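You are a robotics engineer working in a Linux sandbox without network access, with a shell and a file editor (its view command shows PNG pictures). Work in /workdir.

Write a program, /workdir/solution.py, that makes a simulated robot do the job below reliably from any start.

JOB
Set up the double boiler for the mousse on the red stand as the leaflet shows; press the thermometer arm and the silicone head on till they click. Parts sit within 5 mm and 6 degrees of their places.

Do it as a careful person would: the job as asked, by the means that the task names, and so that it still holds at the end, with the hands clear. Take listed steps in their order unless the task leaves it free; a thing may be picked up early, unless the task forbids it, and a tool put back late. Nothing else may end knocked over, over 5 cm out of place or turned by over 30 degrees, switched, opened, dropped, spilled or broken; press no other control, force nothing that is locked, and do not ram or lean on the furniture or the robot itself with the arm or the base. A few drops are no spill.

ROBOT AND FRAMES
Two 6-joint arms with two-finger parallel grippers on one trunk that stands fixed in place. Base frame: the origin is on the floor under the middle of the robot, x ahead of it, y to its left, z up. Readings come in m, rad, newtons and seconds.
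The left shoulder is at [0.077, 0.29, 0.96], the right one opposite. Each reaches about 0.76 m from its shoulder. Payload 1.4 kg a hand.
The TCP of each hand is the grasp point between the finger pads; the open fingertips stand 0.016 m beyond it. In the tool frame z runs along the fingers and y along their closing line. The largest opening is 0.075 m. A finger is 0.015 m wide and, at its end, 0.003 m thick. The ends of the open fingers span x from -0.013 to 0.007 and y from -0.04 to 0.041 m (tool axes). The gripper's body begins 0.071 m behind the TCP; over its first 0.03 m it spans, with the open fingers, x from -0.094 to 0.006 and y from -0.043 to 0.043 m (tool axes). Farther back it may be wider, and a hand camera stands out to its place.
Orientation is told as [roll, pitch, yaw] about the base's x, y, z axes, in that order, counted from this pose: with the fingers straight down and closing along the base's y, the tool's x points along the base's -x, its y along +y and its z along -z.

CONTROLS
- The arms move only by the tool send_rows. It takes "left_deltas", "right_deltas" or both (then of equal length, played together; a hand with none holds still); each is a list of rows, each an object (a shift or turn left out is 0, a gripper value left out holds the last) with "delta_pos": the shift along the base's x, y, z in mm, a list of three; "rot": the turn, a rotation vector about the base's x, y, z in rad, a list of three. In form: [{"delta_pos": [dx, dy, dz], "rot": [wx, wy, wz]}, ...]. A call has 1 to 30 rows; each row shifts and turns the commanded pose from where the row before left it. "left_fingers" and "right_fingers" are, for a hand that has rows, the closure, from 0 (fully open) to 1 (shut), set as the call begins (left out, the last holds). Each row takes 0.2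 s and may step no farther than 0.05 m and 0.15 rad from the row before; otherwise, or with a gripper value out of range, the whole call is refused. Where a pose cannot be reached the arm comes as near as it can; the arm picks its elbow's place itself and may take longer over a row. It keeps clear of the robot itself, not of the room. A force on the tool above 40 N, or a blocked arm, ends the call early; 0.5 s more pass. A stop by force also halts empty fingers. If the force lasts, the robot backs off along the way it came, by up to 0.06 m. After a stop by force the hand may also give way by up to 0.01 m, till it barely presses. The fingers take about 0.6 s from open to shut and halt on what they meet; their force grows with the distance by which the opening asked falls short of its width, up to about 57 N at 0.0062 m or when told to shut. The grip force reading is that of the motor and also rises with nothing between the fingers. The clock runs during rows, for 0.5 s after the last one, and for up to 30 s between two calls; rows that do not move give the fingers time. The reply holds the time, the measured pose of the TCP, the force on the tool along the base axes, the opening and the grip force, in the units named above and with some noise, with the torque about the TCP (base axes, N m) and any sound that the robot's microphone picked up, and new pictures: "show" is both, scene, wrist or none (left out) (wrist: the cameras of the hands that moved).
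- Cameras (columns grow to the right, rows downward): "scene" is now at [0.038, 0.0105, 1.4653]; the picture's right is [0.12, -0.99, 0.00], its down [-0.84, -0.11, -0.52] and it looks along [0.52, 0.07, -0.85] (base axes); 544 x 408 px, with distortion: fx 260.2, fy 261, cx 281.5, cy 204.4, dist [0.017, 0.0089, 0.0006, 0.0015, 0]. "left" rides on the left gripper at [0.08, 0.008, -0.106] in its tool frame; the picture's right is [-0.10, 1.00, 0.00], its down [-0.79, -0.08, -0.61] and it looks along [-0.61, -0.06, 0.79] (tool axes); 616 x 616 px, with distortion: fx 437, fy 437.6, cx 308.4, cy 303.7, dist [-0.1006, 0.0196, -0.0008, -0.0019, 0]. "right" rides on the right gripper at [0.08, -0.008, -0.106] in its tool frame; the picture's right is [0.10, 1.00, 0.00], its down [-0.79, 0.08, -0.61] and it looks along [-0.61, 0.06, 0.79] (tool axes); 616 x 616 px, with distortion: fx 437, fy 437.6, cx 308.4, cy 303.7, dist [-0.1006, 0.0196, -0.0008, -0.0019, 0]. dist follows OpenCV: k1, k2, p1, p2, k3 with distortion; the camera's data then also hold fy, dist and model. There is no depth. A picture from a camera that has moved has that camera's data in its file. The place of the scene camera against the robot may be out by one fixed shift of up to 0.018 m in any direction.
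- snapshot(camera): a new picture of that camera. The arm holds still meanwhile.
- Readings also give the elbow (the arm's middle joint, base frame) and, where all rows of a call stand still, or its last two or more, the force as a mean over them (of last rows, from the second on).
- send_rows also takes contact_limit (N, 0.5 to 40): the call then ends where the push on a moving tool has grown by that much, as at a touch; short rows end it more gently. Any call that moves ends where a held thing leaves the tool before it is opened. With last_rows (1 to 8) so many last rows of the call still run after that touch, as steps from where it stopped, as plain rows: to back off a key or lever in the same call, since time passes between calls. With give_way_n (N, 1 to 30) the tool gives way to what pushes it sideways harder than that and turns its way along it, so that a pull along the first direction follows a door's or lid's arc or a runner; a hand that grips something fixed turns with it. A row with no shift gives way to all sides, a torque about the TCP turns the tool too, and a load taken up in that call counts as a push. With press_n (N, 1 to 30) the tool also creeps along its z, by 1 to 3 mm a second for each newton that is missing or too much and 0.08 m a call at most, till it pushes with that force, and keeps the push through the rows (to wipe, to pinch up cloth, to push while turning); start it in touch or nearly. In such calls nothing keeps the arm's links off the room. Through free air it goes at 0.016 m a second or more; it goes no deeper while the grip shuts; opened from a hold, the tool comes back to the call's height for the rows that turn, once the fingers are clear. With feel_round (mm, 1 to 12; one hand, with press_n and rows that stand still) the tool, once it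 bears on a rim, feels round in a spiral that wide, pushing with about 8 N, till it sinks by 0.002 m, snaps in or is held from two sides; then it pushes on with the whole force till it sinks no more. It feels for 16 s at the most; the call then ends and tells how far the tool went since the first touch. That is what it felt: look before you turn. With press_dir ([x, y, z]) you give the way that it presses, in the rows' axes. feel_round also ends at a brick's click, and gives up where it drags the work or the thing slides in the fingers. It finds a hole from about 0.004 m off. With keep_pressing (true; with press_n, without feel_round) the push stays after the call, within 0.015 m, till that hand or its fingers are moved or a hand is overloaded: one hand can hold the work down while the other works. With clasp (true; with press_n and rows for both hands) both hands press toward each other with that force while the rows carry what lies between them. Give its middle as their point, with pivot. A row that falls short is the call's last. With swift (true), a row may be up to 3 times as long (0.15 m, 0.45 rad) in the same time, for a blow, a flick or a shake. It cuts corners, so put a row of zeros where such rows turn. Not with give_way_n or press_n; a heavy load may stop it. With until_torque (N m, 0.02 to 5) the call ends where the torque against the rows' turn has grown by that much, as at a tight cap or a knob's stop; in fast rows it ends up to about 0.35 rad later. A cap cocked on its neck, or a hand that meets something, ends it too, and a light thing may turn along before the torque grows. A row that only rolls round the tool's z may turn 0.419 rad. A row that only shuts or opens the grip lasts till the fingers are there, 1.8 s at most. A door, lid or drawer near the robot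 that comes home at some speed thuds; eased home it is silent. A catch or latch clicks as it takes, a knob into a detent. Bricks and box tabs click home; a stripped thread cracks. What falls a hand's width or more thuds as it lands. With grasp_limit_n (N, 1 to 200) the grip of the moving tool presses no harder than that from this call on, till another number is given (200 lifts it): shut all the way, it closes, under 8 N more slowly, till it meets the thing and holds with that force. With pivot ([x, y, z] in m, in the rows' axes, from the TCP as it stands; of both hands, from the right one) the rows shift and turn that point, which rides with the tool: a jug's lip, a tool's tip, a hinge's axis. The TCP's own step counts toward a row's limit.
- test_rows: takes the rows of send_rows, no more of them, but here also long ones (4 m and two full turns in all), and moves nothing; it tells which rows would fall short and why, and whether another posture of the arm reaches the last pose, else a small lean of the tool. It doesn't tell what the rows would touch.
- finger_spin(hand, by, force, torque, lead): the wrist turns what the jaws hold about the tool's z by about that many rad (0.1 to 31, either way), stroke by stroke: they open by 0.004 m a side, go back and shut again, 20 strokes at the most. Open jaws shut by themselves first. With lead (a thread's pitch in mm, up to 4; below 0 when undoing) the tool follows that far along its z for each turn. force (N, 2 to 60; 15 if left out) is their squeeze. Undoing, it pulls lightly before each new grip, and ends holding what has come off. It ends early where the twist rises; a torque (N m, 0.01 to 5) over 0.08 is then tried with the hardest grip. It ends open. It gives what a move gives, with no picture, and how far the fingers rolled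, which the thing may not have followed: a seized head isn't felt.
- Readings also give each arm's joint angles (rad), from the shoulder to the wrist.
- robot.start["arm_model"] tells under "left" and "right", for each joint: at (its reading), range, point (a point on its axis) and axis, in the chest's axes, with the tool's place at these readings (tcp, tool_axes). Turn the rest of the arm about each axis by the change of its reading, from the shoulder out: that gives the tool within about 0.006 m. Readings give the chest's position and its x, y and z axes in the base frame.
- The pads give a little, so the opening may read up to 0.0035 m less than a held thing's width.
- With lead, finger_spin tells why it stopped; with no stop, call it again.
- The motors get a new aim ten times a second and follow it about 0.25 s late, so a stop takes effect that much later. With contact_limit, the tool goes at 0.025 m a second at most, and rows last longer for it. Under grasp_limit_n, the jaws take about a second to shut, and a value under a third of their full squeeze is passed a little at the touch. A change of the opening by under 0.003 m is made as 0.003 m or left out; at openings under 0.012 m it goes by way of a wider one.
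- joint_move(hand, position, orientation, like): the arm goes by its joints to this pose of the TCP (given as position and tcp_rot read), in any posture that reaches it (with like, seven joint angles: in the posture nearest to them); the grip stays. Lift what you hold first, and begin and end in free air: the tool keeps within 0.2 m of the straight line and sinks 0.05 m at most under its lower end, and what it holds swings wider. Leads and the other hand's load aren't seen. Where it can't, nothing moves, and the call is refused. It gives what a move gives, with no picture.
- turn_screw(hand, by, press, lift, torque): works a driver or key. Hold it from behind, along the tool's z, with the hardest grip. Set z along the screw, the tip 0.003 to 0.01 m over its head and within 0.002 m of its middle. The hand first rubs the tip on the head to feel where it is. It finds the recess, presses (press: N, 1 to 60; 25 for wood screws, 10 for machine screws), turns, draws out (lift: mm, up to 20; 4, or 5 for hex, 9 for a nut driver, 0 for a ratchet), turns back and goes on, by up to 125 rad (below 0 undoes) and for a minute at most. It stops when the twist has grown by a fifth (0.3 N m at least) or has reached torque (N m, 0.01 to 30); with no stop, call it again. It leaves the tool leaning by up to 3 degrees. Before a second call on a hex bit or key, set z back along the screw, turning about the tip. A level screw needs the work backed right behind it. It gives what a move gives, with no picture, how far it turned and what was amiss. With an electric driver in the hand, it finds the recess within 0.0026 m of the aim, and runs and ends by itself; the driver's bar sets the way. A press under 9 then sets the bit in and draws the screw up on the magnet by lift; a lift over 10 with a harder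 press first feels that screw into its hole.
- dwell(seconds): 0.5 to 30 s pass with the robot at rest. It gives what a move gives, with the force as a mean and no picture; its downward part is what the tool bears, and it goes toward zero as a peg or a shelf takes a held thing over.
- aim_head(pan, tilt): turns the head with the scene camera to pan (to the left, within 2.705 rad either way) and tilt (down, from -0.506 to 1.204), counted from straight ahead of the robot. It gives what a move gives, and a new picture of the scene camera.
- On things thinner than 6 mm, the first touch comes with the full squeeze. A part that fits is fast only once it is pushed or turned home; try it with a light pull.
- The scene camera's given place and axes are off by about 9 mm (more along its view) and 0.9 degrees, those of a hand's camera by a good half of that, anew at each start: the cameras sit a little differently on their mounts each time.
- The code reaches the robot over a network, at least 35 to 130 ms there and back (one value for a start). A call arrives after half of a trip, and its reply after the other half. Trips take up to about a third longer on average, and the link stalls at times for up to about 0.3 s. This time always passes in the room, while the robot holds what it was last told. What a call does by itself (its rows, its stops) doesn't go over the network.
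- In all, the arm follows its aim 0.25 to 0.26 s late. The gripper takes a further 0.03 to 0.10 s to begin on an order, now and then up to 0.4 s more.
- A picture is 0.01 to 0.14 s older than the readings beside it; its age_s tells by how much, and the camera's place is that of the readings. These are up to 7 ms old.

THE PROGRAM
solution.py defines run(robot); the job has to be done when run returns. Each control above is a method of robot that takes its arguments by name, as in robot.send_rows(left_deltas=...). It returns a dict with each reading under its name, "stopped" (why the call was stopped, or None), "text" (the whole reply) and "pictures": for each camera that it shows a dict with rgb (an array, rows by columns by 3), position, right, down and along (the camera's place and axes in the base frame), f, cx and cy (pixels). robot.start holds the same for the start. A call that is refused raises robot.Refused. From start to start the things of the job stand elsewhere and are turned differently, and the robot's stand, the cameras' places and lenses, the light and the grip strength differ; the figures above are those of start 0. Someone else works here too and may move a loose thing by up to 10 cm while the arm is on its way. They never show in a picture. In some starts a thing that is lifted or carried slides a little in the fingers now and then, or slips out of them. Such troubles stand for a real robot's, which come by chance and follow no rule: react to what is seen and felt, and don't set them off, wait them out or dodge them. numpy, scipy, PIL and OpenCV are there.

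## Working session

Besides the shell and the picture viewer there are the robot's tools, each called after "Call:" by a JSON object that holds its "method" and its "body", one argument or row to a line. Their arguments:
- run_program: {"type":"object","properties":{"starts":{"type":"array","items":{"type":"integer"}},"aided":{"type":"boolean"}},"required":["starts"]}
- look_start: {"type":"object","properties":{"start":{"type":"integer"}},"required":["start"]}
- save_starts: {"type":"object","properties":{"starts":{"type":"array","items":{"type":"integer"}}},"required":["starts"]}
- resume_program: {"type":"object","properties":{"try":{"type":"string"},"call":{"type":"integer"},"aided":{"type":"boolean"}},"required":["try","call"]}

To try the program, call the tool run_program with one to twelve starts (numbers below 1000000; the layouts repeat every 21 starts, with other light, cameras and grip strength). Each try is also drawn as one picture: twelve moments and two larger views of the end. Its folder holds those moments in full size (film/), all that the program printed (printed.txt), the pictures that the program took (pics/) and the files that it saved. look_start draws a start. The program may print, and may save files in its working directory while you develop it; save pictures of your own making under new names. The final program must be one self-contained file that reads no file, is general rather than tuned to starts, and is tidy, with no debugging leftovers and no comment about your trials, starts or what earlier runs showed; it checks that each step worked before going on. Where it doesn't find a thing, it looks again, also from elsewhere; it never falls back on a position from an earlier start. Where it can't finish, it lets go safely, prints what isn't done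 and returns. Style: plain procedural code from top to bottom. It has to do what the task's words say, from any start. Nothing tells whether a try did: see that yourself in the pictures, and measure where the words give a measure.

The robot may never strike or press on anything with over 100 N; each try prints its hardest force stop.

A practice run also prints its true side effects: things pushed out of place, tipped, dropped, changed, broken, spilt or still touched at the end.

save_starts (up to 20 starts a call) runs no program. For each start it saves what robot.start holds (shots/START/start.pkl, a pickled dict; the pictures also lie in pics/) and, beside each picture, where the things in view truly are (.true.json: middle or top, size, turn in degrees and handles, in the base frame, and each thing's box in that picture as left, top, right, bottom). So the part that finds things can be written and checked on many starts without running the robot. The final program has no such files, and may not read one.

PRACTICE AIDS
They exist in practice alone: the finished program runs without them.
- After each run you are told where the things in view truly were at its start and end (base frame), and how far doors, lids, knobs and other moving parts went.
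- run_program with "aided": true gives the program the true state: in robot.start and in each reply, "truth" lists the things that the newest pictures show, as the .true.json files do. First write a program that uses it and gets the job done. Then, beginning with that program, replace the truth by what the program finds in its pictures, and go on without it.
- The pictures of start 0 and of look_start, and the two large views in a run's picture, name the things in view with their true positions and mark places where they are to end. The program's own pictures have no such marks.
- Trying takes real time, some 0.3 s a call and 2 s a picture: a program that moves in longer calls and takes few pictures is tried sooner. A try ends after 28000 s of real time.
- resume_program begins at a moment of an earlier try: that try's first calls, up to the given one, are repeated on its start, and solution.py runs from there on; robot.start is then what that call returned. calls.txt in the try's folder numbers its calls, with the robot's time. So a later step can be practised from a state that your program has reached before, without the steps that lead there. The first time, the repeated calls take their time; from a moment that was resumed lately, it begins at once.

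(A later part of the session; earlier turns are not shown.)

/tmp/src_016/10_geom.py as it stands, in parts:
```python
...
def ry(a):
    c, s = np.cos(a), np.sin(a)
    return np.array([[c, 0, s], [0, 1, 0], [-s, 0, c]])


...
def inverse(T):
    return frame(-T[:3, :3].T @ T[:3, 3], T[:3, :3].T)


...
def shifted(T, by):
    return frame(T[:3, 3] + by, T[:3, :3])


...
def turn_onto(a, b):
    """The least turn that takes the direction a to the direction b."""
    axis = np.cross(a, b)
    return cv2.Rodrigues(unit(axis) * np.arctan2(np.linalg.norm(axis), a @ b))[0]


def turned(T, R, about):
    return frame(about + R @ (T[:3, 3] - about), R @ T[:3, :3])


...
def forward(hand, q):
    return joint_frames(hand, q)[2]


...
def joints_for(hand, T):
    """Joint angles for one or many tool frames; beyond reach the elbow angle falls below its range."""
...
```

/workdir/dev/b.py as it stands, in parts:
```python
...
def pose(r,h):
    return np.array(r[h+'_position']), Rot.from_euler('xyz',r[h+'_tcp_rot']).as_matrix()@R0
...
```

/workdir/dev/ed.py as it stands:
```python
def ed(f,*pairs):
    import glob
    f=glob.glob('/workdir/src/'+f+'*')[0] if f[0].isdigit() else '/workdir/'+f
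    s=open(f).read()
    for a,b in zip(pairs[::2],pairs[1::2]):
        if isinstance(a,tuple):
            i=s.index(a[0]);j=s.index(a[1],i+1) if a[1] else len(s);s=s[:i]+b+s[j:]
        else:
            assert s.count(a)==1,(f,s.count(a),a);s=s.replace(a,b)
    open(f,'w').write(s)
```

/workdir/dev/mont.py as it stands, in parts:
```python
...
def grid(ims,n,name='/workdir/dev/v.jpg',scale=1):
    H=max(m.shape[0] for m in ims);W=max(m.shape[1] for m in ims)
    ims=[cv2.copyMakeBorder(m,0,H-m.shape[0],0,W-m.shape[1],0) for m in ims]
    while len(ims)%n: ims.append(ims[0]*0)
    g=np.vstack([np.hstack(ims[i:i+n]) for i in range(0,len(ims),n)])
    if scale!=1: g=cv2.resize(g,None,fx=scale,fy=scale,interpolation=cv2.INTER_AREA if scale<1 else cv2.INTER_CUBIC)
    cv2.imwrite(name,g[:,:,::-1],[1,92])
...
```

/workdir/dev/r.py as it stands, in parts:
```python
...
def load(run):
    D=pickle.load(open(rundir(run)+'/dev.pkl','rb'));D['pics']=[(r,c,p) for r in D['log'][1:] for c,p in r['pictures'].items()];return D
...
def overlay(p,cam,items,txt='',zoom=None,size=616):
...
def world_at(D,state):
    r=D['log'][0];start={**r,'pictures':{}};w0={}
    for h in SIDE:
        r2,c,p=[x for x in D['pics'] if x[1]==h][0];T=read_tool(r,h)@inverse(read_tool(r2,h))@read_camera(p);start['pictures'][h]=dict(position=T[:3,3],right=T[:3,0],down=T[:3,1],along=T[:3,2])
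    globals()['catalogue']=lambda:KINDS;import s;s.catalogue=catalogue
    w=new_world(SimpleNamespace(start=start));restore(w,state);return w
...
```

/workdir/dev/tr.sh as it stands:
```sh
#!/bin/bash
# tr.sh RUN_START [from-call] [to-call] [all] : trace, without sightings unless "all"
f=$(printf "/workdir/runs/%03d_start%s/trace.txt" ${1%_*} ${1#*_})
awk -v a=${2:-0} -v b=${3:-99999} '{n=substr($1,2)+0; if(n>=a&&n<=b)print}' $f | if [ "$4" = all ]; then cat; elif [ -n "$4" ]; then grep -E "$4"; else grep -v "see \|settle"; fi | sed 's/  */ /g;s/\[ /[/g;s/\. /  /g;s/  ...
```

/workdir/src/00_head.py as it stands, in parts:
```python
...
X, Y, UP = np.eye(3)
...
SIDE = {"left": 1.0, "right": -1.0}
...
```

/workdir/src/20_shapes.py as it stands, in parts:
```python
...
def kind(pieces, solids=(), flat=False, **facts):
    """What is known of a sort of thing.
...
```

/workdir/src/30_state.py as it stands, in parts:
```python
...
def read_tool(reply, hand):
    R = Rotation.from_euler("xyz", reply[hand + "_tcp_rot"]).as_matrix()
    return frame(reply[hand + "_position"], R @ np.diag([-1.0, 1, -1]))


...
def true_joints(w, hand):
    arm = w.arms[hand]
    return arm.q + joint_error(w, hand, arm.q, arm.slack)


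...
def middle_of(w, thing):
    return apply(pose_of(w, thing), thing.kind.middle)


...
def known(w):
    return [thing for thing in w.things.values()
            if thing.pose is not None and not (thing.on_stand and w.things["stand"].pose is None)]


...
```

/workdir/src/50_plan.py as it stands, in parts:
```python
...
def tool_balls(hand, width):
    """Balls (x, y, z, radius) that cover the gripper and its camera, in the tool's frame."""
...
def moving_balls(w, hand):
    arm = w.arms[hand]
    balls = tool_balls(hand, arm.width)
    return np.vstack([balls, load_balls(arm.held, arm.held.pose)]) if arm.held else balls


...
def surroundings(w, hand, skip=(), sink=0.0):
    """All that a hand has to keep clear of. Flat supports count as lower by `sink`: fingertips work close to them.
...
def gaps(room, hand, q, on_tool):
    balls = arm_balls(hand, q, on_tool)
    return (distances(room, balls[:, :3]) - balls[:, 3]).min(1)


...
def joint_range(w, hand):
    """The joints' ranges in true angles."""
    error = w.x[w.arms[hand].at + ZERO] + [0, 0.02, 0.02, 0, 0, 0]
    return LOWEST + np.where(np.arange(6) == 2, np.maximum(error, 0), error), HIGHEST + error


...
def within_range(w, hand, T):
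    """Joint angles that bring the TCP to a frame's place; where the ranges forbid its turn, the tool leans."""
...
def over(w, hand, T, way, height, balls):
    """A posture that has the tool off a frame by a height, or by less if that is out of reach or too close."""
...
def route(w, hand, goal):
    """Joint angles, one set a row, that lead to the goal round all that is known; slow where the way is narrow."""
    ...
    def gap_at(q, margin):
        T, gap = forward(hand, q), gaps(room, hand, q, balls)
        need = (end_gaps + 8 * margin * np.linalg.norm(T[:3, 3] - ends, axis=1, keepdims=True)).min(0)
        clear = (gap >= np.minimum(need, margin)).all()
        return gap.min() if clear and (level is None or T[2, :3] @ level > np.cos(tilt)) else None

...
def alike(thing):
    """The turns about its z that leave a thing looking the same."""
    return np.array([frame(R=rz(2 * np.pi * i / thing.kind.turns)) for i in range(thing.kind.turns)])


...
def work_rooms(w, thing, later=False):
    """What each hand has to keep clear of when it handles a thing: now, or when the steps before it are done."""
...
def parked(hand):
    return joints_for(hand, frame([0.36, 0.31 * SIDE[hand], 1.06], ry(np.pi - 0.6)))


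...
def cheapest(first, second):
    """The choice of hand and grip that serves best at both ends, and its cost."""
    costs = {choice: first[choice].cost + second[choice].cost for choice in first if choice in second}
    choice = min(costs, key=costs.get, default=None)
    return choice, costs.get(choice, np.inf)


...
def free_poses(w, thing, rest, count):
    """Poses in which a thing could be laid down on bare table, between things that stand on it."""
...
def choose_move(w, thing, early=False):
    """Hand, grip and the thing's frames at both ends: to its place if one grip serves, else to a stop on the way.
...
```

```bash
cd /workdir/dev && python3 - <<'E'
from ed import ed
ed('50',('            down = -ry(np','            for pose in free_poses(w, thing, rest, 300'),
'''            downs = -ry(np.radians(rest))[2] @ alike(thing)[:, :3, :3]
            upright = [(downs @ grip.tool[:3, 2]).max() > 0.6 for grip in thing.kind.grips]
            ranked = [sorted([c for c in ways if upright[c[1]]], key=lambda c: ways[c].cost)
                      for ways in (picks, {} if rank else puts)]
''')
E
./tr.sh 20_6 120 160 | head -8; ./tr.sh 20_2 480 600 "MOVE|settle|fingers|SETBACK|REPLY|sink|AGAIN|beech" | head -50; ./tr.sh 20_1 0 600 "head|WRONG|SURV|SETB|AGAIN" | grep -v "see.*wide" | head -30
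```

```text
[127 p53] sink to 0 push 3: [1.2 0.1 -0.3 0.1 -0.1 0 ] F [6.6, -1.9, 3.0]
[129 p53] fingers left 46 -> 45.9 0.0
[131 p55] PLACED chunk 1 [-0.2 1.5 -0.1 -0.1 0.3 -0.9] 
[131 p55] SETBACK no grip reaches the chunk 2 in its place
[133 p55] AGAIN chunk 2
[135 p56] AGAIN done chunk 2 [-0.2 0.6 0.2] 
[135 p56] SETBACK no grip reaches the chunk 2 in its place
[136 p56] AGAIN chunk 2
[480 p177] settle True n2 [-0.2 -0.8 -1.2] bias [-1.5 -4.3 0.2 -0.4 -5.5 -1.2]
[482 p177] settle True n1 [-0.4 -0.5 -0.4] bias [-0.7 -3.3 0.2 -0.2 -5.3 -1.1]
[483 p177] fingers right 0 -> 24.8 49.6
[485 p178] see r178 beech sp m0.87 w0.88 s0 sh0.54 [0.2 -0.7 -0.9] [-0.3 -0.1 -0.7]
[486 p179] SETBACK no free way for the right hand
[488 p180] see r180 beech sp m0.91 w0.89 s0 sh0.54 [0 0 0.] [0 0.1 -0 ]
[491 p182] see r182 beech sp m0.88 w0.86 s0 sh0.54 [-0 0 0.] [0 -0 -0.]
[493 p182] settle True n2 [0.5 0.6 -0 ] bias [-2.6 -4.3 -0.3 -6.6 -5.4 -3.4]
[495 p182] sink to 0 push 1.5: [0.5 0.1 -0.3 -0.1 -0 -0 ] F [1.6, -0.9, 0.3]
[497 p182] fingers right 52 -> 51.8 0.0
[499 p182] AGAIN beech sp
[501 p183] see r183 beech sp m0.97 w0.96 s1 sh1.00 [-0.7 -0.4 1.4] [-0 -0.1 0.5]
[501 p183] AGAIN done beech sp [-0.5 -0.3 1.3] 
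[501 p183] MOVE beech sp right final False cost 7.5 grip [0 0 118.] from [438.8 -395.1 769.7] to [274.1 136.6 743 ] q [-13 42 103 -3 81 -11.] [63 58 79 2 110 21.]
[503 p184] see r184 beech sp m0.94 w0.93 s2 sh0.65 [-0.4 0.2 -0.1] [-0 0.5 -0.5]
[505 p185] see r185 beech sp m0.90 w0.77 s2 sh0.84 [0.6 0.3 -1.5] [0.1 -0.2 0.1]
[506 p185] settle True n1 [0.6 -0.8 0.9] bias [-1.9 -4.3 -0.2 -6.9 -4.1 -0.1]
[508 p185] settle True n1 [0.4 -0 -0.3] bias [-1.6 -2.4 0.3 -3.7 -4.5 0.1]
[509 p185] fingers right 0 -> 24.8 50.4
[511 p186] see r186 beech sp m0.88 w0.85 s0 sh0.54 [-0.2 -0.3 -0.5] [-0.1 -0 -0.8]
[512 p187] SETBACK no free way for the right hand
[514 p188] see r188 beech sp m0.82 w0.76 s0 sh0.54 [-0.1 0 0 ] [0 0 0.1]
[514 p188] see r188 beech sp m0.85 w0.74 s0 sh0.54 wide [-0.1 0 -0.1] [0 0 0.9]
[517 p190] see r190 beech sp m0.91 w0.89 s0 sh0.54 [-0.2 0 0 ] [0 -0 0.1]
[520 p190] settle True n3 [0.2 0 1.1] bias [-3.9 -6.7 7.4 -9 -6.5 -4.6]
[522 p190] sink to 0 push 1.5: [0.7 0.2 -0.8 -0 -0 -0 ] F [-4.3, 0.8, 3.1]
[524 p190] fingers right 52 -> 51.8 0.0
[526 p190] AGAIN beech sp
[528 p191] see r191 beech sp m0.97 w0.95 s0 sh1.00 [-0 -0.3 1.3] [0.1 -0.1 0.5]
[528 p191] AGAIN done beech sp [0.1 -0.4 1.3] 
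[528 p191] MOVE beech sp right final False cost 7.5 grip [0 0 118.] from [438.6 -395 769.5] to [277.8 124.6 743 ] q [-13 42 103 -3 81 -10.] [62 57 82 -1 108 19.]
[530 p192] see r192 beech sp m0.92 w0.90 s2 sh0.66 [-0.5 0.4 0.1] [-0.1 0.5 -0.5]
[532 p193] see r193 beech sp m0.91 w0.80 s2 sh0.83 [0.4 0.1 -1.4] [-0.1 -0.2 0.1]
[534 p193] settle True n2 [0.7 -0.1 0.3] bias [-6.9 -5.1 -0.7 -4.6 -9 -4.7]
[538 p193] settle True n3 [0.4 -0.9 0.9] bias [-5.2 -2.9 2 -4.1 -6.5 -4.4]
[539 p193] fingers right 0 -> 24.8 49.7
[541 p194] see r194 beech sp m0.90 w0.82 s0 sh0.52 [-0.5 -1 -0.7] [-0.5 -0 -0.5]
[542 p195] SETBACK no free way for the right hand
[544 p196] see r196 beech sp m0.91 w0.80 s0 sh0.53 [0 0 0.] [0 0 0.1]
[547 p198] see r198 beech sp m0.90 w0.82 s0 sh0.51 [-0 0 0.] [0 -0 0.1]
[548 p198] settle True n1 [-0.5 0 0.3] bias [-4.9 -6.2 -1.5 -4.3 -6.9 -3.8]
[550 p198] sink to 0 push 1.5: [-0 0.2 -0.5 0.1 0.3 0.1] F [-1.0, -0.9, 2.1]
[552 p198] fingers right 52 -> 51.8 0.1
[554 p198] AGAIN beech sp
[556 p199] see r199 beech sp m0.97 w0.96 s1 sh1.00 [-1.1 -0.4 1 ] [0.1 -0.1 -0.6]
[556 p199] AGAIN done beech sp [-0.9 -0.5 1 ] 
[556 p199] MOVE beech sp right final False cost 7.5 grip [0 0 118.] from [438.1 -395.2 770.1] to [288.6 133.9 743 ] q [-13 42 104 -3 82 -11.] [61 59 77 4 112 24.]
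[558 p200] see r200 beech sp m0.94 w0.92 s2 sh0.65 [-0.2 0.5 -0.2] [-0 0.4 -0 ]
[560 p201] see r201 beech sp m0.90 w0.79 s2 sh0.83 [0.6 0.3 -1.5] [-0 -0.2 0 ]
[560 p201] settle True n0 [-1.2 -0.5 -0.2] bias [-6.1 -6.4 3.1 -2.6 -8.6 -5.4]
[23 p9] see l9 silicone head m0.27 w0.24 s3 sh1.00 [6.7 4.7 1.5] [-4.9 2.2 -0.9]
[23 p9] see l9 silicone head m0.36 w0.11 s0 sh1.00 [-0 -0.3 0.3] [-1.4 -0.2 -1 ]
[23 p9] see l9 silicone head m0.52 w0.50 s1 sh1.00 [3.3 2.3 2.5] [-1.7 2.6 1.6]
[23 p9] see l9 silicone head m0.41 w0.28 s2 sh0.97 [-3.6 0.2 -0.9] [-1.1 -1.2 -2.7]
[23 p9] see l9 silicone head m0.20 w0.11 s1 sh1.00 [2.4 1.9 -0 ] [0.1 -0.4 0.2]
[23 p9] see l9 silicone head m0.55 w0.43 s1 sh0.76 [2 -1.5 0.3] [-1.3 -0.6 1.4]
[23 p9] see l9 silicone head m0.49 w0.46 s3 sh1.00 [-2.6 3.5 2.3] [-2.2 1.8 -0.9]
[23 p9] see l9 silicone head m0.46 w0.39 s0 sh0.68 [1.1 -0.6 1.2] [-0.6 1.1 -0.4]
[23 p9] see l9 silicone head m0.35 w0.29 s6 sh1.00 [0.7 -6.2 -2.7] [2 -6.3 0.2]
[23 p9] see l9 silicone head m0.36 w0.15 s0 sh1.00 [-2.4 0.5 0 ] [-1.2 -0.5 -0.7]
[23 p9] see l9 silicone head m0.24 w0.21 s4 sh1.00 [4.4 0.9 -2.5] [-2.9 -3.9 0.2]
[23 p9] see l9 silicone head m0.38 w0.09 s0 sh1.00 [-1.8 -0.2 1.1] [-1.3 0.3 0.7]
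[23 p9] see l9 silicone head m0.55 w0.53 s1 sh1.00 [1.6 1.1 -0.4] [-1 -1.8 -3.5]
[25 p10] see l10 silicone head m0.44 w0.30 s4 sh1.00 [-5.9 2 -1.9] [5 -2.3 1.1]
[25 p10] see l10 silicone head m0.50 w0.48 s2 sh1.00 [1.6 -2.7 1.9] [-1.1 2.7 0.1]
[25 p10] see l10 silicone head m0.39 w0.32 s3 sh1.00 [-5.6 -2.2 2.5] [-1.7 0.7 -1.1]
[25 p10] see l10 silicone head m0.72 w0.59 s1 sh0.65 [1.8 -2.6 1.8] [-1.4 1.5 -0.4]
[25 p10] see l10 silicone head m0.38 w0.33 s1 sh1.00 [1.8 1 1 ] [2 0.9 -0.2]
[25 p10] see l10 silicone head m0.38 w0.06 s1 sh0.91 [-2.4 1.8 -0 ] [-1 -0.1 -0.3]
[25 p10] see l10 silicone head m0.35 w0.04 s0 sh0.87 [-1.9 -0.1 -0.1] [-1 0.2 -0.4]
[25 p10] see l10 silicone head m0.43 w0.32 s0 sh0.94 [0.3 0.9 0.1] [1.4 0.5 -0.6]
[25 p10] see l10 silicone head m0.52 w0.46 s1 sh1.00 [0.1 -4.2 1.2] [-1.2 0.4 0.1]
[25 p10] see l10 silicone head m0.37 w0.28 s6 sh1.00 [-7.8 -0.7 0.3] [-1.1 -1.9 -0.6]
[27 p11] see l11 silicone head m0.53 w0.49 s0 sh0.70 [-0.5 2 -0.3] [-1.1 -0.5 -0.7]
[27 p11] see l11 silicone head m0.37 w0.24 s2 sh1.00 [-4.7 0.4 -0.2] [-2 0.2 -0.3]
[27 p11] see l11 silicone head m0.38 w0.35 s0 sh1.00 [0.9 0.4 1.1] [0.7 0.7 1.6]
[27 p11] see l11 silicone head m0.68 w0.64 s3 sh0.73 [4.6 -3 2.4] [-1.4 3.1 -0.7]
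[27 p11] see l11 silicone head m0.38 w0.34 s0 sh1.00 [-0.3 0.1 1.5] [0.8 1 -0.5]
[27 p11] see l11 silicone head m0.46 w0.25 s2 sh0.68 [-1 2.6 2.1] [-2 1.5 -2.1]
[29 p12] see l12 silicone head m0.38 w0.15 s0 sh0.90 [-1.1 -0.3 1.2] [-1.1 0.9 -0.9]
```

```bash
cd /workdir/dev && ./tr.sh 20_1 0 600 "FOUND sil|WRONG|SURV|SETB|AGAIN|SEED"; ./tr.sh 20_2 330 480 "MOVE|fingers|SETBACK|REPLY|AGAIN" | head -20; python3 r.py 20_1 "[10,11,12,13]" 4 400 head
```

```text
[31 p13] FOUND silicone head right 13 [338 -337.1 750 ] [0.77] tilt 88
[41 p18] WRONG silicone head 18 [np.float64(0.7748951198544529), np.float64(0.7270276134935225), np.float64(0.14239579209422953)]
[43 p19] FOUND silicone head right 19 [328.2 -331.4 769.5] [1.0] tilt 91
[45 p20] SURVEYED [('rest', [87, 47, 74]), ('atter', [83, 70, 63, 90]), ('pot', [68, 90]), ('bowl', [69, 96]), ('cup', [87, 86, 67, 80]), ('atula', [72, 79]), ('andle', [
[154 p65] SETBACK the chunk 3 is not where it was
[155 p65] AGAIN chunk 3
[157 p66] AGAIN done chunk 3 [0.8 1.7 -1.7] 
[159 p67] SETBACK the chunk 3 is not where it was
[160 p67] AGAIN chunk 3
[162 p68] AGAIN done chunk 3 [0.2 0.3 -0.5] 
[189 p80] AGAIN chunk 3
[191 p81] AGAIN done chunk 3 [-1.8 -0.4 -0.3] [0.1 -4.7 -4.2 0.7 -0.1 0.8]
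[388 p155] AGAIN leaflet
[390 p156] AGAIN done leaflet [-4.1 6.5 -0 ] 
[449 p170] AGAIN beech sp
[451 p171] AGAIN done beech sp [0.1 -0 0.1] [-4.5 -0.5 -0.7 -0.2 -2.6 -0.4]
[330 p128] fingers right 0 -> 46.9 49.3
[344 p134] REPLY None ['heard: snap']
[346 p134] fingers right 75 -> 74.9 0.0
[348 p136] MOVE beech sp right final True cost 3.0 grip [0 0 212.] from [309.4 -397.4 763.6] to [523.3 -82.3 746.9] q [-11 61 59 56 89 -11.] [38 28 133 -76 127 -4.]
[357 p138] fingers right 0 -> 24.4 49.6
[359 p138] fingers right 74 -> 73.9 0.1
[360 p138] SETBACK the fingers did not get hold of the beech sp
[361 p138] AGAIN beech sp
[371 p143] AGAIN done beech sp [126.7 1.7 -6.1] 
[371 p143] MOVE beech sp right final False cost 8.0 grip [0 0 118.] from [436.9 -396.2 770.6] to [269.4 170 743 ] q [-12 44 98 6 83 -11.] [63 67 56 26 118 39.]
[381 p145] fingers right 0 -> 24.8 49.9
[384 p147] SETBACK no free way for the right hand
[394 p150] fingers right 52 -> 51.8 0.1
[396 p150] AGAIN beech sp
[398 p151] AGAIN done beech sp [1.1 -0.6 1.3] 
[398 p151] MOVE beech sp right final False cost 7.4 grip [0 0 118.] from [439.4 -396 769.6] to [324.7 103.4 743 ] q [-13 42 103 -3 82 -11.] [57 58 80 -3 93 3.]
[405 p153] fingers right 0 -> 24.8 50.1
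[408 p155] SETBACK no free way for the right hand
[418 p158] fingers right 52 -> 51.8 0.1
[420 p158] AGAIN beech sp
```

```bash
cd /workdir/dev && ./tr.sh 20_2 348 357 "see.*beech"; python3 - <<'E'
import sys;sys.argv=['x']
from r import *
D=load('20_2');last=None
for c,e in enumerate(D['log']):
    for t in e.get('truth') or []:
        if t['name']=='beech spatula':
            p=np.round(np.array(t['centre'])*1000)
            if last is None or np.abs(p-last[1]).max()>2: print(last,c,p)
            last=(c,p)
ims=[]
for run,i,n in [('20_2',137,'beech spatula'),('20_2',138,'beech spatula'),('20_1',13,'silicone head'),('20_1',14,'silicone head'),('20_1',65,'chunk 3'),('20_1',67,'chunk 3')]:
    D=load(run);r,c,p=D['pics'][i];ev=sorted([e[1:] for e in D['ev'] if e[0]==i and e[1]==n],key=lambda e:-e[2])[:1]
    ims.append(overlay(p,c,ev,f'{run} {i} {[round(float(e[2]),2) for e in ev]}',zoom=0 if 'head' in n else None,size=450))
grid(ims,3)
E
```

```text
[351 p137] see r137 beech sp m0.99 w0.96 s7 sh0.44 [-1.2 0.3 0.6] [0.1 0.5 -0.2]
[353 p138] see r138 beech sp m0.99 w0.99 s1 sh0.45 [0.2 0.3 -0.5] [-0 0.1 0.1]
None 0 [ 417. -402.  763.]
(356, array([ 417., -402.,  763.])) 357 [ 545. -403.  756.]
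(381, array([ 545., -404.,  756.])) 382 [ 542. -403.  785.]
(384, array([ 543., -403.,  785.])) 385 [ 542. -403.  818.]
(387, array([ 541., -402.,  818.])) 388 [ 543. -402.  780.]
(389, array([ 544., -402.,  780.])) 390 [ 547. -403.  772.]
(390, array([ 547., -403.,  772.])) 391 [ 546. -403.  758.]
(405, array([ 546., -404.,  756.])) 406 [ 544. -403.  789.]
(408, array([ 544., -403.,  789.])) 409 [ 542. -403.  822.]
(411, array([ 542., -403.,  822.])) 412 [ 546. -402.  780.]
(413, array([ 547., -402.,  780.])) 414 [ 547. -405.  770.]
(414, array([ 547., -405.,  770.])) 415 [ 548. -403.  758.]
(431, array([ 548., -403.,  756.])) 432 [ 547. -402.  788.]
(434, array([ 546., -402.,  788.])) 435 [ 545. -402.  822.]
(437, array([ 545., -402.,  822.])) 438 [ 545. -401.  779.]
(439, array([ 546., -402.,  779.])) 440 [ 549. -403.  771.]
(440, array([ 549., -403.,  771.])) 441 [ 548. -402.  757.]
(456, array([ 547., -402.,  756.])) 457 [ 546. -402.  790.]
(459, array([ 546., -402.,  790.])) 460 [ 546. -402.  823.]
(462, array([ 546., -402.,  823.])) 463 [ 546. -402.  778.]
(464, array([ 547., -402.,  778.])) 465 [ 550. -403.  772.]
(466, array([ 548., -403.,  770.])) 467 [ 546. -402.  757.]
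(483, array([ 546., -403.,  756.])) 484 [ 544. -402.  788.]
(486, array([ 544., -402.,  788.])) 487 [ 543. -402.  821.]
(489, array([ 543., -402.,  821.])) 490 [ 543. -400.  779.]
(491, array([ 544., -400.,  780.])) 492 [ 547. -402.  771.]
(493, array([ 547., -402.,  769.])) 494 [ 548. -402.  758.]
(509, array([ 546., -402.,  756.])) 510 [ 544. -401.  787.]
(512, array([ 544., -401.,  787.])) 513 [ 544. -401.  822.]
(515, array([ 544., -401.,  822.])) 516 [ 545. -400.  777.]
(517, array([ 546., -400.,  778.])) 518 [ 549. -403.  771.]
(520, array([ 547., -402.,  769.])) 521 [ 545. -402.  757.]
(539, array([ 546., -403.,  756.])) 540 [ 545. -403.  790.]
(542, array([ 545., -403.,  790.])) 543 [ 544. -403.  823.]
(545, array([ 544., -403.,  824.])) 546 [ 542. -402.  775.]
(547, array([ 543., -402.,  776.])) 548 [ 546. -402.  769.]
(548, array([ 546., -402.,  769.])) 549 [ 548. -403.  759.]
(549, array([ 548., -403.,  759.])) 550 [ 546. -402.  756.]
(565, array([ 546., -402.,  756.])) 566 [ 543. -402.  791.]
(568, array([ 543., -402.,  791.])) 569 [ 543. -402.  826.]
(571, array([ 543., -402.,  826.])) 572 [ 545. -403.  777.]
(573, array([ 545., -403.,  777.])) 574 [ 546. -402.  771.]
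(574, array([ 546., -402.,  771.])) 575 [ 546. -402.  758.]
```

View /workdir/dev/v.jpg

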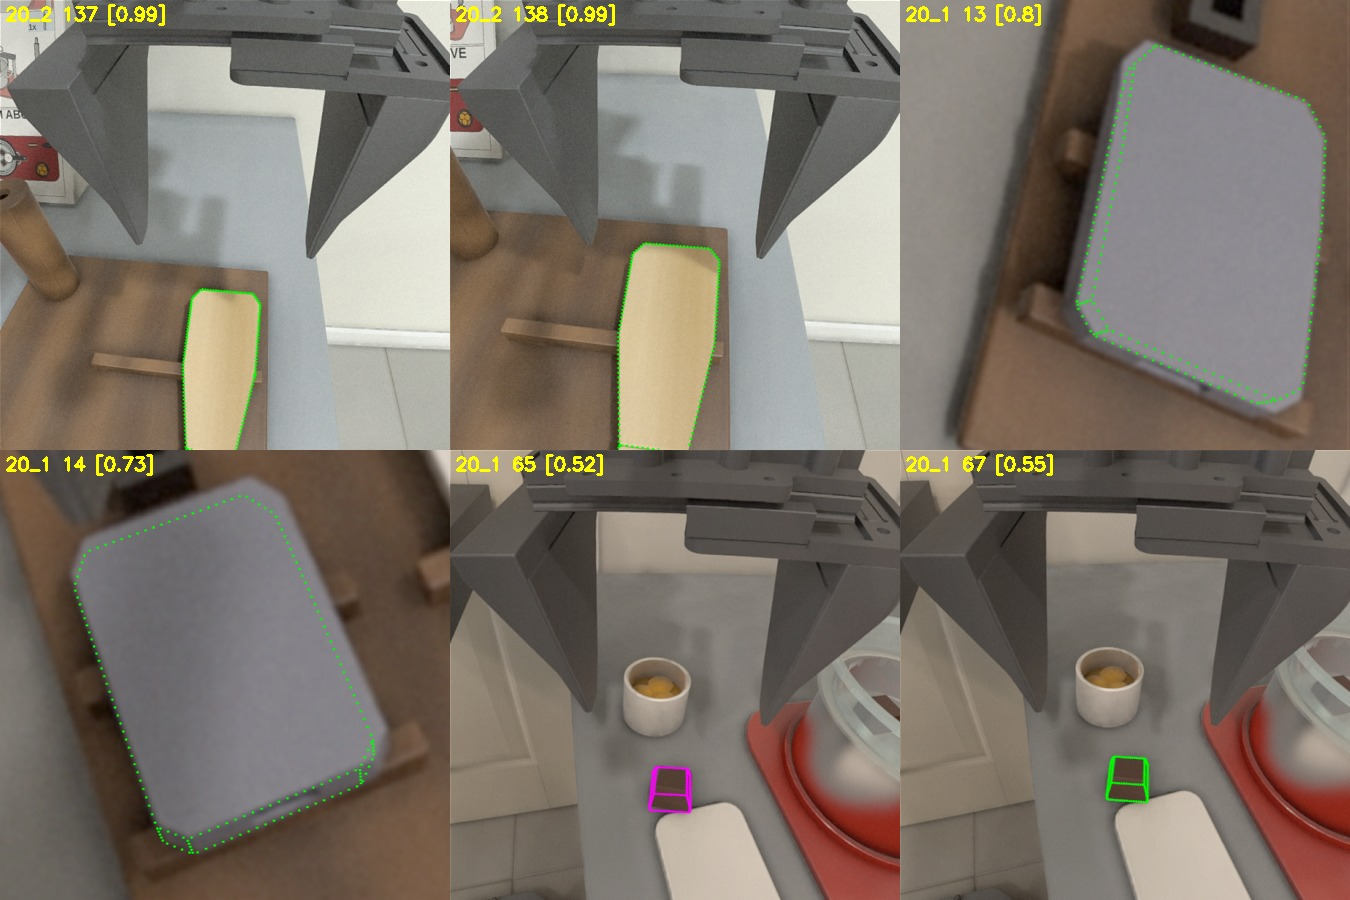

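```bash
cd /workdir/dev && python3 - <<'E'
import sys;sys.argv=['x']
from r import *
for d in sorted(glob.glob('/workdir/runs/01[2-5]*')+glob.glob('/workdir/runs/020*')):
  try: L=pickle.load(open(d+'/dev.pkl','rb'))['log']
  except Exception: continue
  def B(e): return next((np.array(t['centre'])*1000 for t in e.get('truth') or [] if t['name']=='beech spatula'),None)
  for c,e in enumerate(L[1:],1):
    for h in SIDE:
      if e['call'][1].get(h+'_fingers')==1 and B(e) is not None and B(L[c-1]) is not None and abs(B(e)[1]-1000*e[h+'_position'][1])<25 and abs(B(L[c-1])[0]-1000*e[h+'_position'][0])<130:
        T=read_tool(e,h);print(d[-11:],c,'w',e[h+'_width'],e[h+'_grasp_force'],'moved',(B(e)-B(L[c-1])).round(),'tcp-rel',(1000*T[:3,3]-B(L[c-1])).round(),'pitch',round(np.degrees(np.arctan2(T[0,2],-T[2,2]))),[L[k][h+'_width'] for k in range(c+1,min(c+16,len(L)),4)])
E
./tr.sh 20_1 0 999 "MOVE beech|PLACED"; ./tr.sh 20_19 0 999 "MOVE beech|PLACED"
```

```text
/013_start1 296 w 0.0455 49.8 moved [0. 0. 0.] tcp-rel [87.  4. 17.] pitch 3 [0.0455, 0.0455, 0.0455, 0.0455]
/013_start2 327 w 0.0465 49.9 moved [0. 0. 0.] tcp-rel [98.  2. 13.] pitch 3 [0.0465, 0.0465, 0.0465, 0.0465]
/020_start1 408 w 0.0451 50.1 moved [0. 0. 0.] tcp-rel [84.  5. 16.] pitch 0 [0.0451, 0.0451, 0.0451, 0.0451]
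/020_start1 461 w 0.0444 50.4 moved [ 0. -1.  0.] tcp-rel [-36.  -8.  91.] pitch 91 [0.0444, 0.0444, 0.0444, 0.0444]
020_start19 345 w 0.0449 53.8 moved [1. 0. 2.] tcp-rel [82. -0. 18.] pitch 10 [0.0449, 0.0449, 0.0449, 0.0449]
/020_start2 357 w 0.0244 49.6 moved [128.  -1.  -7.] tcp-rel [92.  0. 16.] pitch 2 [0.0244, 0.0739, 0.0739, 0.0739]
/020_start2 381 w 0.0248 49.9 moved [ 0. -1.  0.] tcp-rel [-4.  3. 11.] pitch 32 [0.0248, 0.0248, 0.0248, 0.0518]
/020_start2 405 w 0.0248 50.1 moved [ 0. -1.  0.] tcp-rel [-3.  3.  9.] pitch 37 [0.0248, 0.0248, 0.0248, 0.0518]
/020_start2 431 w 0.0248 49.9 moved [ 1. -1.  0.] tcp-rel [-4.  0.  9.] pitch 37 [0.0248, 0.0248, 0.0248, 0.0518]
/020_start2 456 w 0.0248 49.7 moved [1. 0. 0.] tcp-rel [-3.  1. 10.] pitch 37 [0.0248, 0.0248, 0.0248, 0.0248]
/020_start2 483 w 0.0248 49.6 moved [ 0. -1.  0.] tcp-rel [-3.  2.  9.] pitch 37 [0.0248, 0.0248, 0.0248, 0.0248]
/020_start2 509 w 0.0248 50.4 moved [0. 0. 0.] tcp-rel [-3.  4.  9.] pitch 37 [0.0248, 0.0248, 0.0248, 0.0248]
/020_start2 539 w 0.0248 49.7 moved [ 0. -1.  0.] tcp-rel [-3.  2. 10.] pitch 37 [0.0248, 0.0248, 0.0248, 0.0518]
/020_start2 565 w 0.0248 50.0 moved [0. 0. 0.] tcp-rel [-3.  2. 10.] pitch 37 [0.0248, 0.0248, 0.0248, 0.0518]
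[71 p30] PLACED pot [-0.9 -1 1.4 -0.3 -0.2 -3.4] 
[101 p42] PLACED bowl [-0.9 -0.2 -1 0.1 -0.1 -0 ] 
[125 p52] PLACED chunk 1 [0.3 1.4 -0.2 0.2 0.2 -0.3] 
[151 p64] PLACED chunk 2 [-0.6 0.8 1 -0.3 0.9 -0.7] 
[189 p80] PLACED chunk 3 [-0.5 -6.4 -3.9 1 -0.1 0.3] MISSED
[216 p91] PLACED chunk 3 [1.5 1.7 -0.9 0 -0.3 -0.2] 
[247 p103] PLACED cup [-0.5 -0.3 0.2 0.1 -0 0 ] 
[279 p115] PLACED th arm [0.2 0 0.1 -0.4 0.6 -0.2] click 
[309 p125] PLACED th [1.1 -0.5 -0.5 -0.5 -0.5 -0 ] 
[347 p141] PLACED sp handle [-0.8 0.2 -0 -0.2 -0.3 0.1] 
[388 p155] PLACED silicone head [0 0.4 -0.1 0.2 0.8 0.5] click 
[390 p156] MOVE beech sp right final True cost 4.1 grip [0 0 198.] from [296.4 -474.6 757.1] to [504.2 -108.2 746.9] q [-18 63 56 62 85 -27.] [35 22 140 -71 125 1.]
[449 p170] PLACED beech sp [-4.6 -0.4 -0.8 -0.2 -2.6 -0.7] MISSED
[451 p171] MOVE beech sp left final True cost 3.3 grip [0 0 184.] from [504.9 -109 746.3] to [504.1 -108.1 746.9] q [58 46 95 -46 147 5.] [57 46 92 -37 147 9.]
[486 p183] PLACED beech sp [-0.3 0.8 -0.5 0.3 -0.1 0.2] 
[68 p28] PLACED pot [-0 2.4 1 0.5 0.1 0.4] 
[96 p38] PLACED bowl [-0.7 0.3 -1.1 0.2 0.2 0 ] 
[121 p48] PLACED chunk 1 [0.2 -0.5 0.5 0.1 -0.1 -0.6] 
[150 p60] PLACED chunk 2 [-2 3.3 0.8 -0.1 -0.3 -1.2] MISSED
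[179 p71] PLACED chunk 3 [0.3 2 0 0 0.6 -0.3] 
[205 p81] PLACED cup [-0.5 0.3 0.1 -0.1 -0.3 0 ] 
[232 p91] PLACED th arm [0.3 0.4 -0.2 -0.2 0.5 -0.3] click 
[269 p103] PLACED th [1.2 0.5 0.3 0.1 -1.8 -0 ] 
[300 p115] PLACED sp handle [-0.3 -0.3 -0.1 0.2 0 0.7] 
[332 p127] PLACED silicone head [-2.7 0.3 -0.1 -0.3 -1.1 -0.3] click 
[332 p127] MOVE beech sp right final True cost 3.1 grip [0 0 198.] from [351.3 -344.6 766.7] to [579 -35.6 746.9] q [-6 61 58 52 89 -4.] [39 45 112 -80 129 -8.]
[364 p137] PLACED beech sp [0.5 -0.5 -0.4 0.3 0.3 0.9] 
```

```bash
cd /workdir/dev && cat >> r.py <<'E'
def at(run,c):
    D=load(run);return D,world_at(D,[e['state'] for e in D['log'][:c+1] if 'state' in e][-1])
def tru(D,c,name): return [(np.round(np.array(t['centre'])*1000,1),t['yaw'],t['tilt']) for t in D['log'][c].get('truth') or [] if name in t['name']]
E
python3 - <<'E'
import sys;sys.argv=['x']
from r import *
D,w=at('20_1',451);print(tru(D,451,'beech'),tru(D,451,'stand'),tru(D,189,'chunk'))
D,w=at('20_6',131)
for n in('chunk 1','chunk 2','chunk 3'): print(n,w.steps[n][1][:3,3]*1000)
print(joint_range(w,'left'))
t=w.things['chunk 2'];rooms,goal=work_rooms(w,t);names=[o.name for o in known(w) if o is not t for _ in o.kind.solids]
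for h in ('left',):
  for k,P in enumerate(goal@alike(t)):
    for i,g in list(enumerate(t.kind.grips))[6:19:2]:
        q=joints_for(h,P@g.tool);G=gaps(rooms[h],h,q,tool_balls(h,g.width+.008))
        if abs(q[5])<2.2: print(h,k,-40+5*i,q.round(2),round(G.min()*1000,1),(names+['o']*99)[G.argmin()])
E
```

```text
[(array([ 513., -119.,  863.]), -91.0, 3)] [(array([466., -52., 821.]), -91.0, 0)] [(array([491.,  17., 795.]), -123.0, 0), (array([449.,  21., 795.]), -150.0, 0), (array([468.,  56., 795.]), 89.0, 0)]
chunk 1 [20.78 70.5  47.  ]
chunk 2 [  0.  106.5  47. ]
chunk 3 [-20.78  70.5   47.  ]
(array([-1.28, -0.68,  0.44, -1.49,  0.06, -2.05]), array([1.52, 1.97, 2.72, 1.48, 3.  , 1.95]))
left 0 -10 [ 0.18  1.92 -0.72  2.12  1.55  0.12] -12.2 bowl
left 0 0 [ 0.18  1.71 -0.35  1.78  1.57  0.13] -10.7 bowl
left 0 10 [0.19 1.52 0.02 1.44 1.59 0.13] -10.0 bowl
left 0 20 [0.2  1.15 0.74 0.91 1.62 0.13] -1.8 bowl
left 0 30 [0.21 0.93 1.21 0.49 1.64 0.13] -3.7 bowl
left 0 40 [0.22 0.81 1.52 0.13 1.67 0.13] -7.9 bowl
left 0 50 [ 0.23  0.75  1.76 -0.22  1.7   0.11] -9.0 bowl
left 1 -10 [0.06 1.52 0.07 1.57 1.39 1.58] -8.0 bowl
left 1 0 [0.12 1.51 0.05 1.59 1.57 1.63] -8.3 bowl
left 1 10 [0.17 1.52 0.   1.65 1.74 1.69] -9.0 bowl
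left 1 20 [ 0.23  1.55 -0.06  1.72  1.91  1.75] -8.5 bowl
left 1 30 [ 0.28  1.61 -0.14  1.81  2.07  1.83] -4.2 bowl
left 1 40 [ 0.34  1.69 -0.25  1.94  2.23  1.93] -6.1 bowl
left 1 50 [ 0.38  1.79 -0.39  2.11  2.38  2.05] -9.6 bowl
left 3 -10 [ 0.32  1.61 -0.12  1.7   1.73 -1.3 ] -3.0 bowl
left 3 0 [ 0.27  1.56 -0.05  1.64  1.57 -1.36] -9.3 bowl
left 3 10 [ 0.21  1.52  0.01  1.6   1.39 -1.41] -8.8 bowl
left 3 20 [ 0.16  1.5   0.04  1.57  1.22 -1.47] -8.9 bowl
left 3 30 [ 0.1   1.5   0.06  1.56  1.04 -1.52] -9.6 bowl
left 3 40 [ 0.05  1.52  0.06  1.58  0.87 -1.59] -7.6 bowl
left 3 50 [-0.    1.57  0.03  1.62  0.7  -1.67] -9.4 bowl
```

```bash
cd /workdir/dev && python3 - <<'E'
from ed import ed
ed('50','10 * np.exp(-max(gap, 0) / 0.004)','10 * np.exp(-gap / 0.004)','choices, -0.001))','choices, -0.005))','choices, -0.003)','choices, -0.004)')
ed('20','[0, 24, 0]','[0, 23, 0]','floor=0.02, lead=0.043, play=0.0007, press=4, colour=(0.3,','floor=0.02, squeeze=28, lead=0.043, play=0.0007, press=4, colour=(0.3,')
E
python3 - <<'E'
import sys;sys.argv=['x']
from r import *
D,w=at('20_2',371);t=w.things['beech spatula'];m=choose_move(w,t);print(m.cost,m.final,m.stop[:3,2:].T)
D,w=at('20_2',384);t=w.things['beech spatula'];h='right'
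goal=over(w,h,m.stop@inverse(t.pose),UP,.025,moving_balls(w,h));print(goal,true_joints(w,h),true_joints(w,'left'),parked('left'))
room=surroundings(w,h);names=[o.name for o in known(w) if o is not t for _ in o.kind.solids]+['table','plat','trunk','sh','sh','wall','lever']+['other']*99
for s in np.linspace(0,1,9):
    q=true_joints(w,h)*(1-s)+s*goal;o=[]
    for up in (0,.05,.1,.2):
        G=gaps(room,h,within_range(w,h,shifted(forward(h,q),up*UP)),moving_balls(w,h));o.append((round(G.min()*1000),names[G.argmin()]))
    print(o)
for i in range(3):
  try: print(len(route(w,h,goal)))
  except Setback as e: print(e)
E
```

```text
Traceback (most recent call last):
  File "<stdin>", line 3, in <module>
  File "/workdir/src/50_plan.py", line 303, in choose_move
    raise Setback(f"no grip reaches the {thing.name}" + (" in its place" if picks else ""))
s.Setback: no grip reaches the beech spatula
```

```bash
cd /workdir/dev && cat > c5.py <<'E'
import sys;sys.argv=['x']
from r import *
D,w=at('20_2',376);t=w.things['beech spatula'];m=choose_move(w,t);print(m.cost,m.final,m.stop[:3,2:].T)
D,w=at('20_2',384);t=w.things['beech spatula'];h='right'
goal=over(w,h,m.stop@inverse(t.pose),UP,.025,moving_balls(w,h));print(goal,true_joints(w,h),true_joints(w,'left'),parked('left'))
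room=surroundings(w,h);names=[o.name for o in known(w) if o is not t for _ in o.kind.solids]+['table','plat','trunk','sh','sh','wall','lever']+['other']*99
for s in np.linspace(0,1,9):
    q=true_joints(w,h)*(1-s)+s*goal;o=[]
    for up in (0,.05,.1,.2):
        G=gaps(room,h,within_range(w,h,shifted(forward(h,q),up*UP)),moving_balls(w,h));o.append((round(G.min()*1000),names[G.argmin()]))
    print(o)
for i in range(3):
  try: print(len(route(w,h,goal)))
  except Setback as e: print(e)
E
python3 c5.py
```

```text
7.182102128987381 False [[0.57 0.82 0.  ]
 [0.29 0.1  0.74]]
[1.04 0.93 1.38 0.13 1.63 0.06] [-0.21  0.7   1.68  0.21  1.45 -0.2 ] [-0.04 -0.25  1.8   1.    1.56 -0.02] [-0.04 -0.24  1.78  1.    1.55 -0.03]
[(26, 'table'), (47, 'sh'), (48, 'sh'), (48, 'sh')]
[(12, 'rest'), (29, 'rest'), (47, 'sh'), (47, 'sh')]
[(-10, 'rest'), (-5, 'leaflet'), (22, 'leaflet'), (47, 'sh')]
[(-29, 'silicone head'), (-28, 'silicone head'), (-19, 'silicone head'), (8, 'silicone head')]
[(-14, 'spatula handle'), (-23, 'silicone head'), (-23, 'silicone head'), (14, 'silicone head')]
[(-23, 'thermometer arm'), (-11, 'thermometer'), (2, 'stand'), (48, 'sh')]
[(-25, 'thermometer'), (-16, 'thermometer'), (-10, 'thermometer'), (48, 'sh')]
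[(-11, 'bowl'), (-4, 'bowl'), (20, 'bowl'), (48, 'sh')]
[(25, 'table'), (28, 'other'), (25, 'other'), (0, 'other')]
no free way for the right hand
no free way for the right hand
no free way for the right hand
```

```bash
cd /workdir/dev && python3 - <<'E'
from ed import ed
ed('50',('    for margin, count in [(0.03, 0)','            if gap_at(q, margin) is not None'),
'''    for margin, count, wild in [(0.03, 0, 0), (0.03, 40, 0), (0.025, 80, 0.4), (0.02, 120, 1), (0.012, 200, 1)]:
        nodes = [start, goal]
        for i in range(count):
            q = start + [0, 1, w.rng.random()][i % 3] * (goal - start)
            T = forward(hand, q + i % 2 * wild * w.rng.normal(0, [0, 0, 0, 0.4, 0.3, 0.7]))
            if level is not None:
                T = turned(T, turn_onto(T[:3, :3] @ level, UP), T[:3, 3])
            aside = w.rng.normal([-0.02, 0], 0.06) * min(i // 6 / 5, 1.5)
            q = within_range(w, hand, shifted(T, [*aside, w.rng.uniform(0.02, 0.2 + 0.15 * wild)]))
''',
'''                first, cost = cheapest(picks, stops)
''','''                first, cost = cheapest(picks, stops)
                cost += 4 * np.linalg.norm(pose[:2, 3] - middle_of(w, thing)[:2])
''')
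E
time python3 c5.py | (head -3; tail -3)
```

```text
9.42268537233937 False [[0.57 0.82 0.  ]
 [0.29 0.1  0.74]]
[1.04 0.93 1.38 0.13 1.63 0.06] [-0.21  0.7   1.68  0.21  1.45 -0.2 ] [-0.04 -0.25  1.8   1.    1.56 -0.02] [-0.04 -0.24  1.78  1.    1.55 -0.03]
real	0m12.165s
user	0m12.186s
sys	0m0.190s
```

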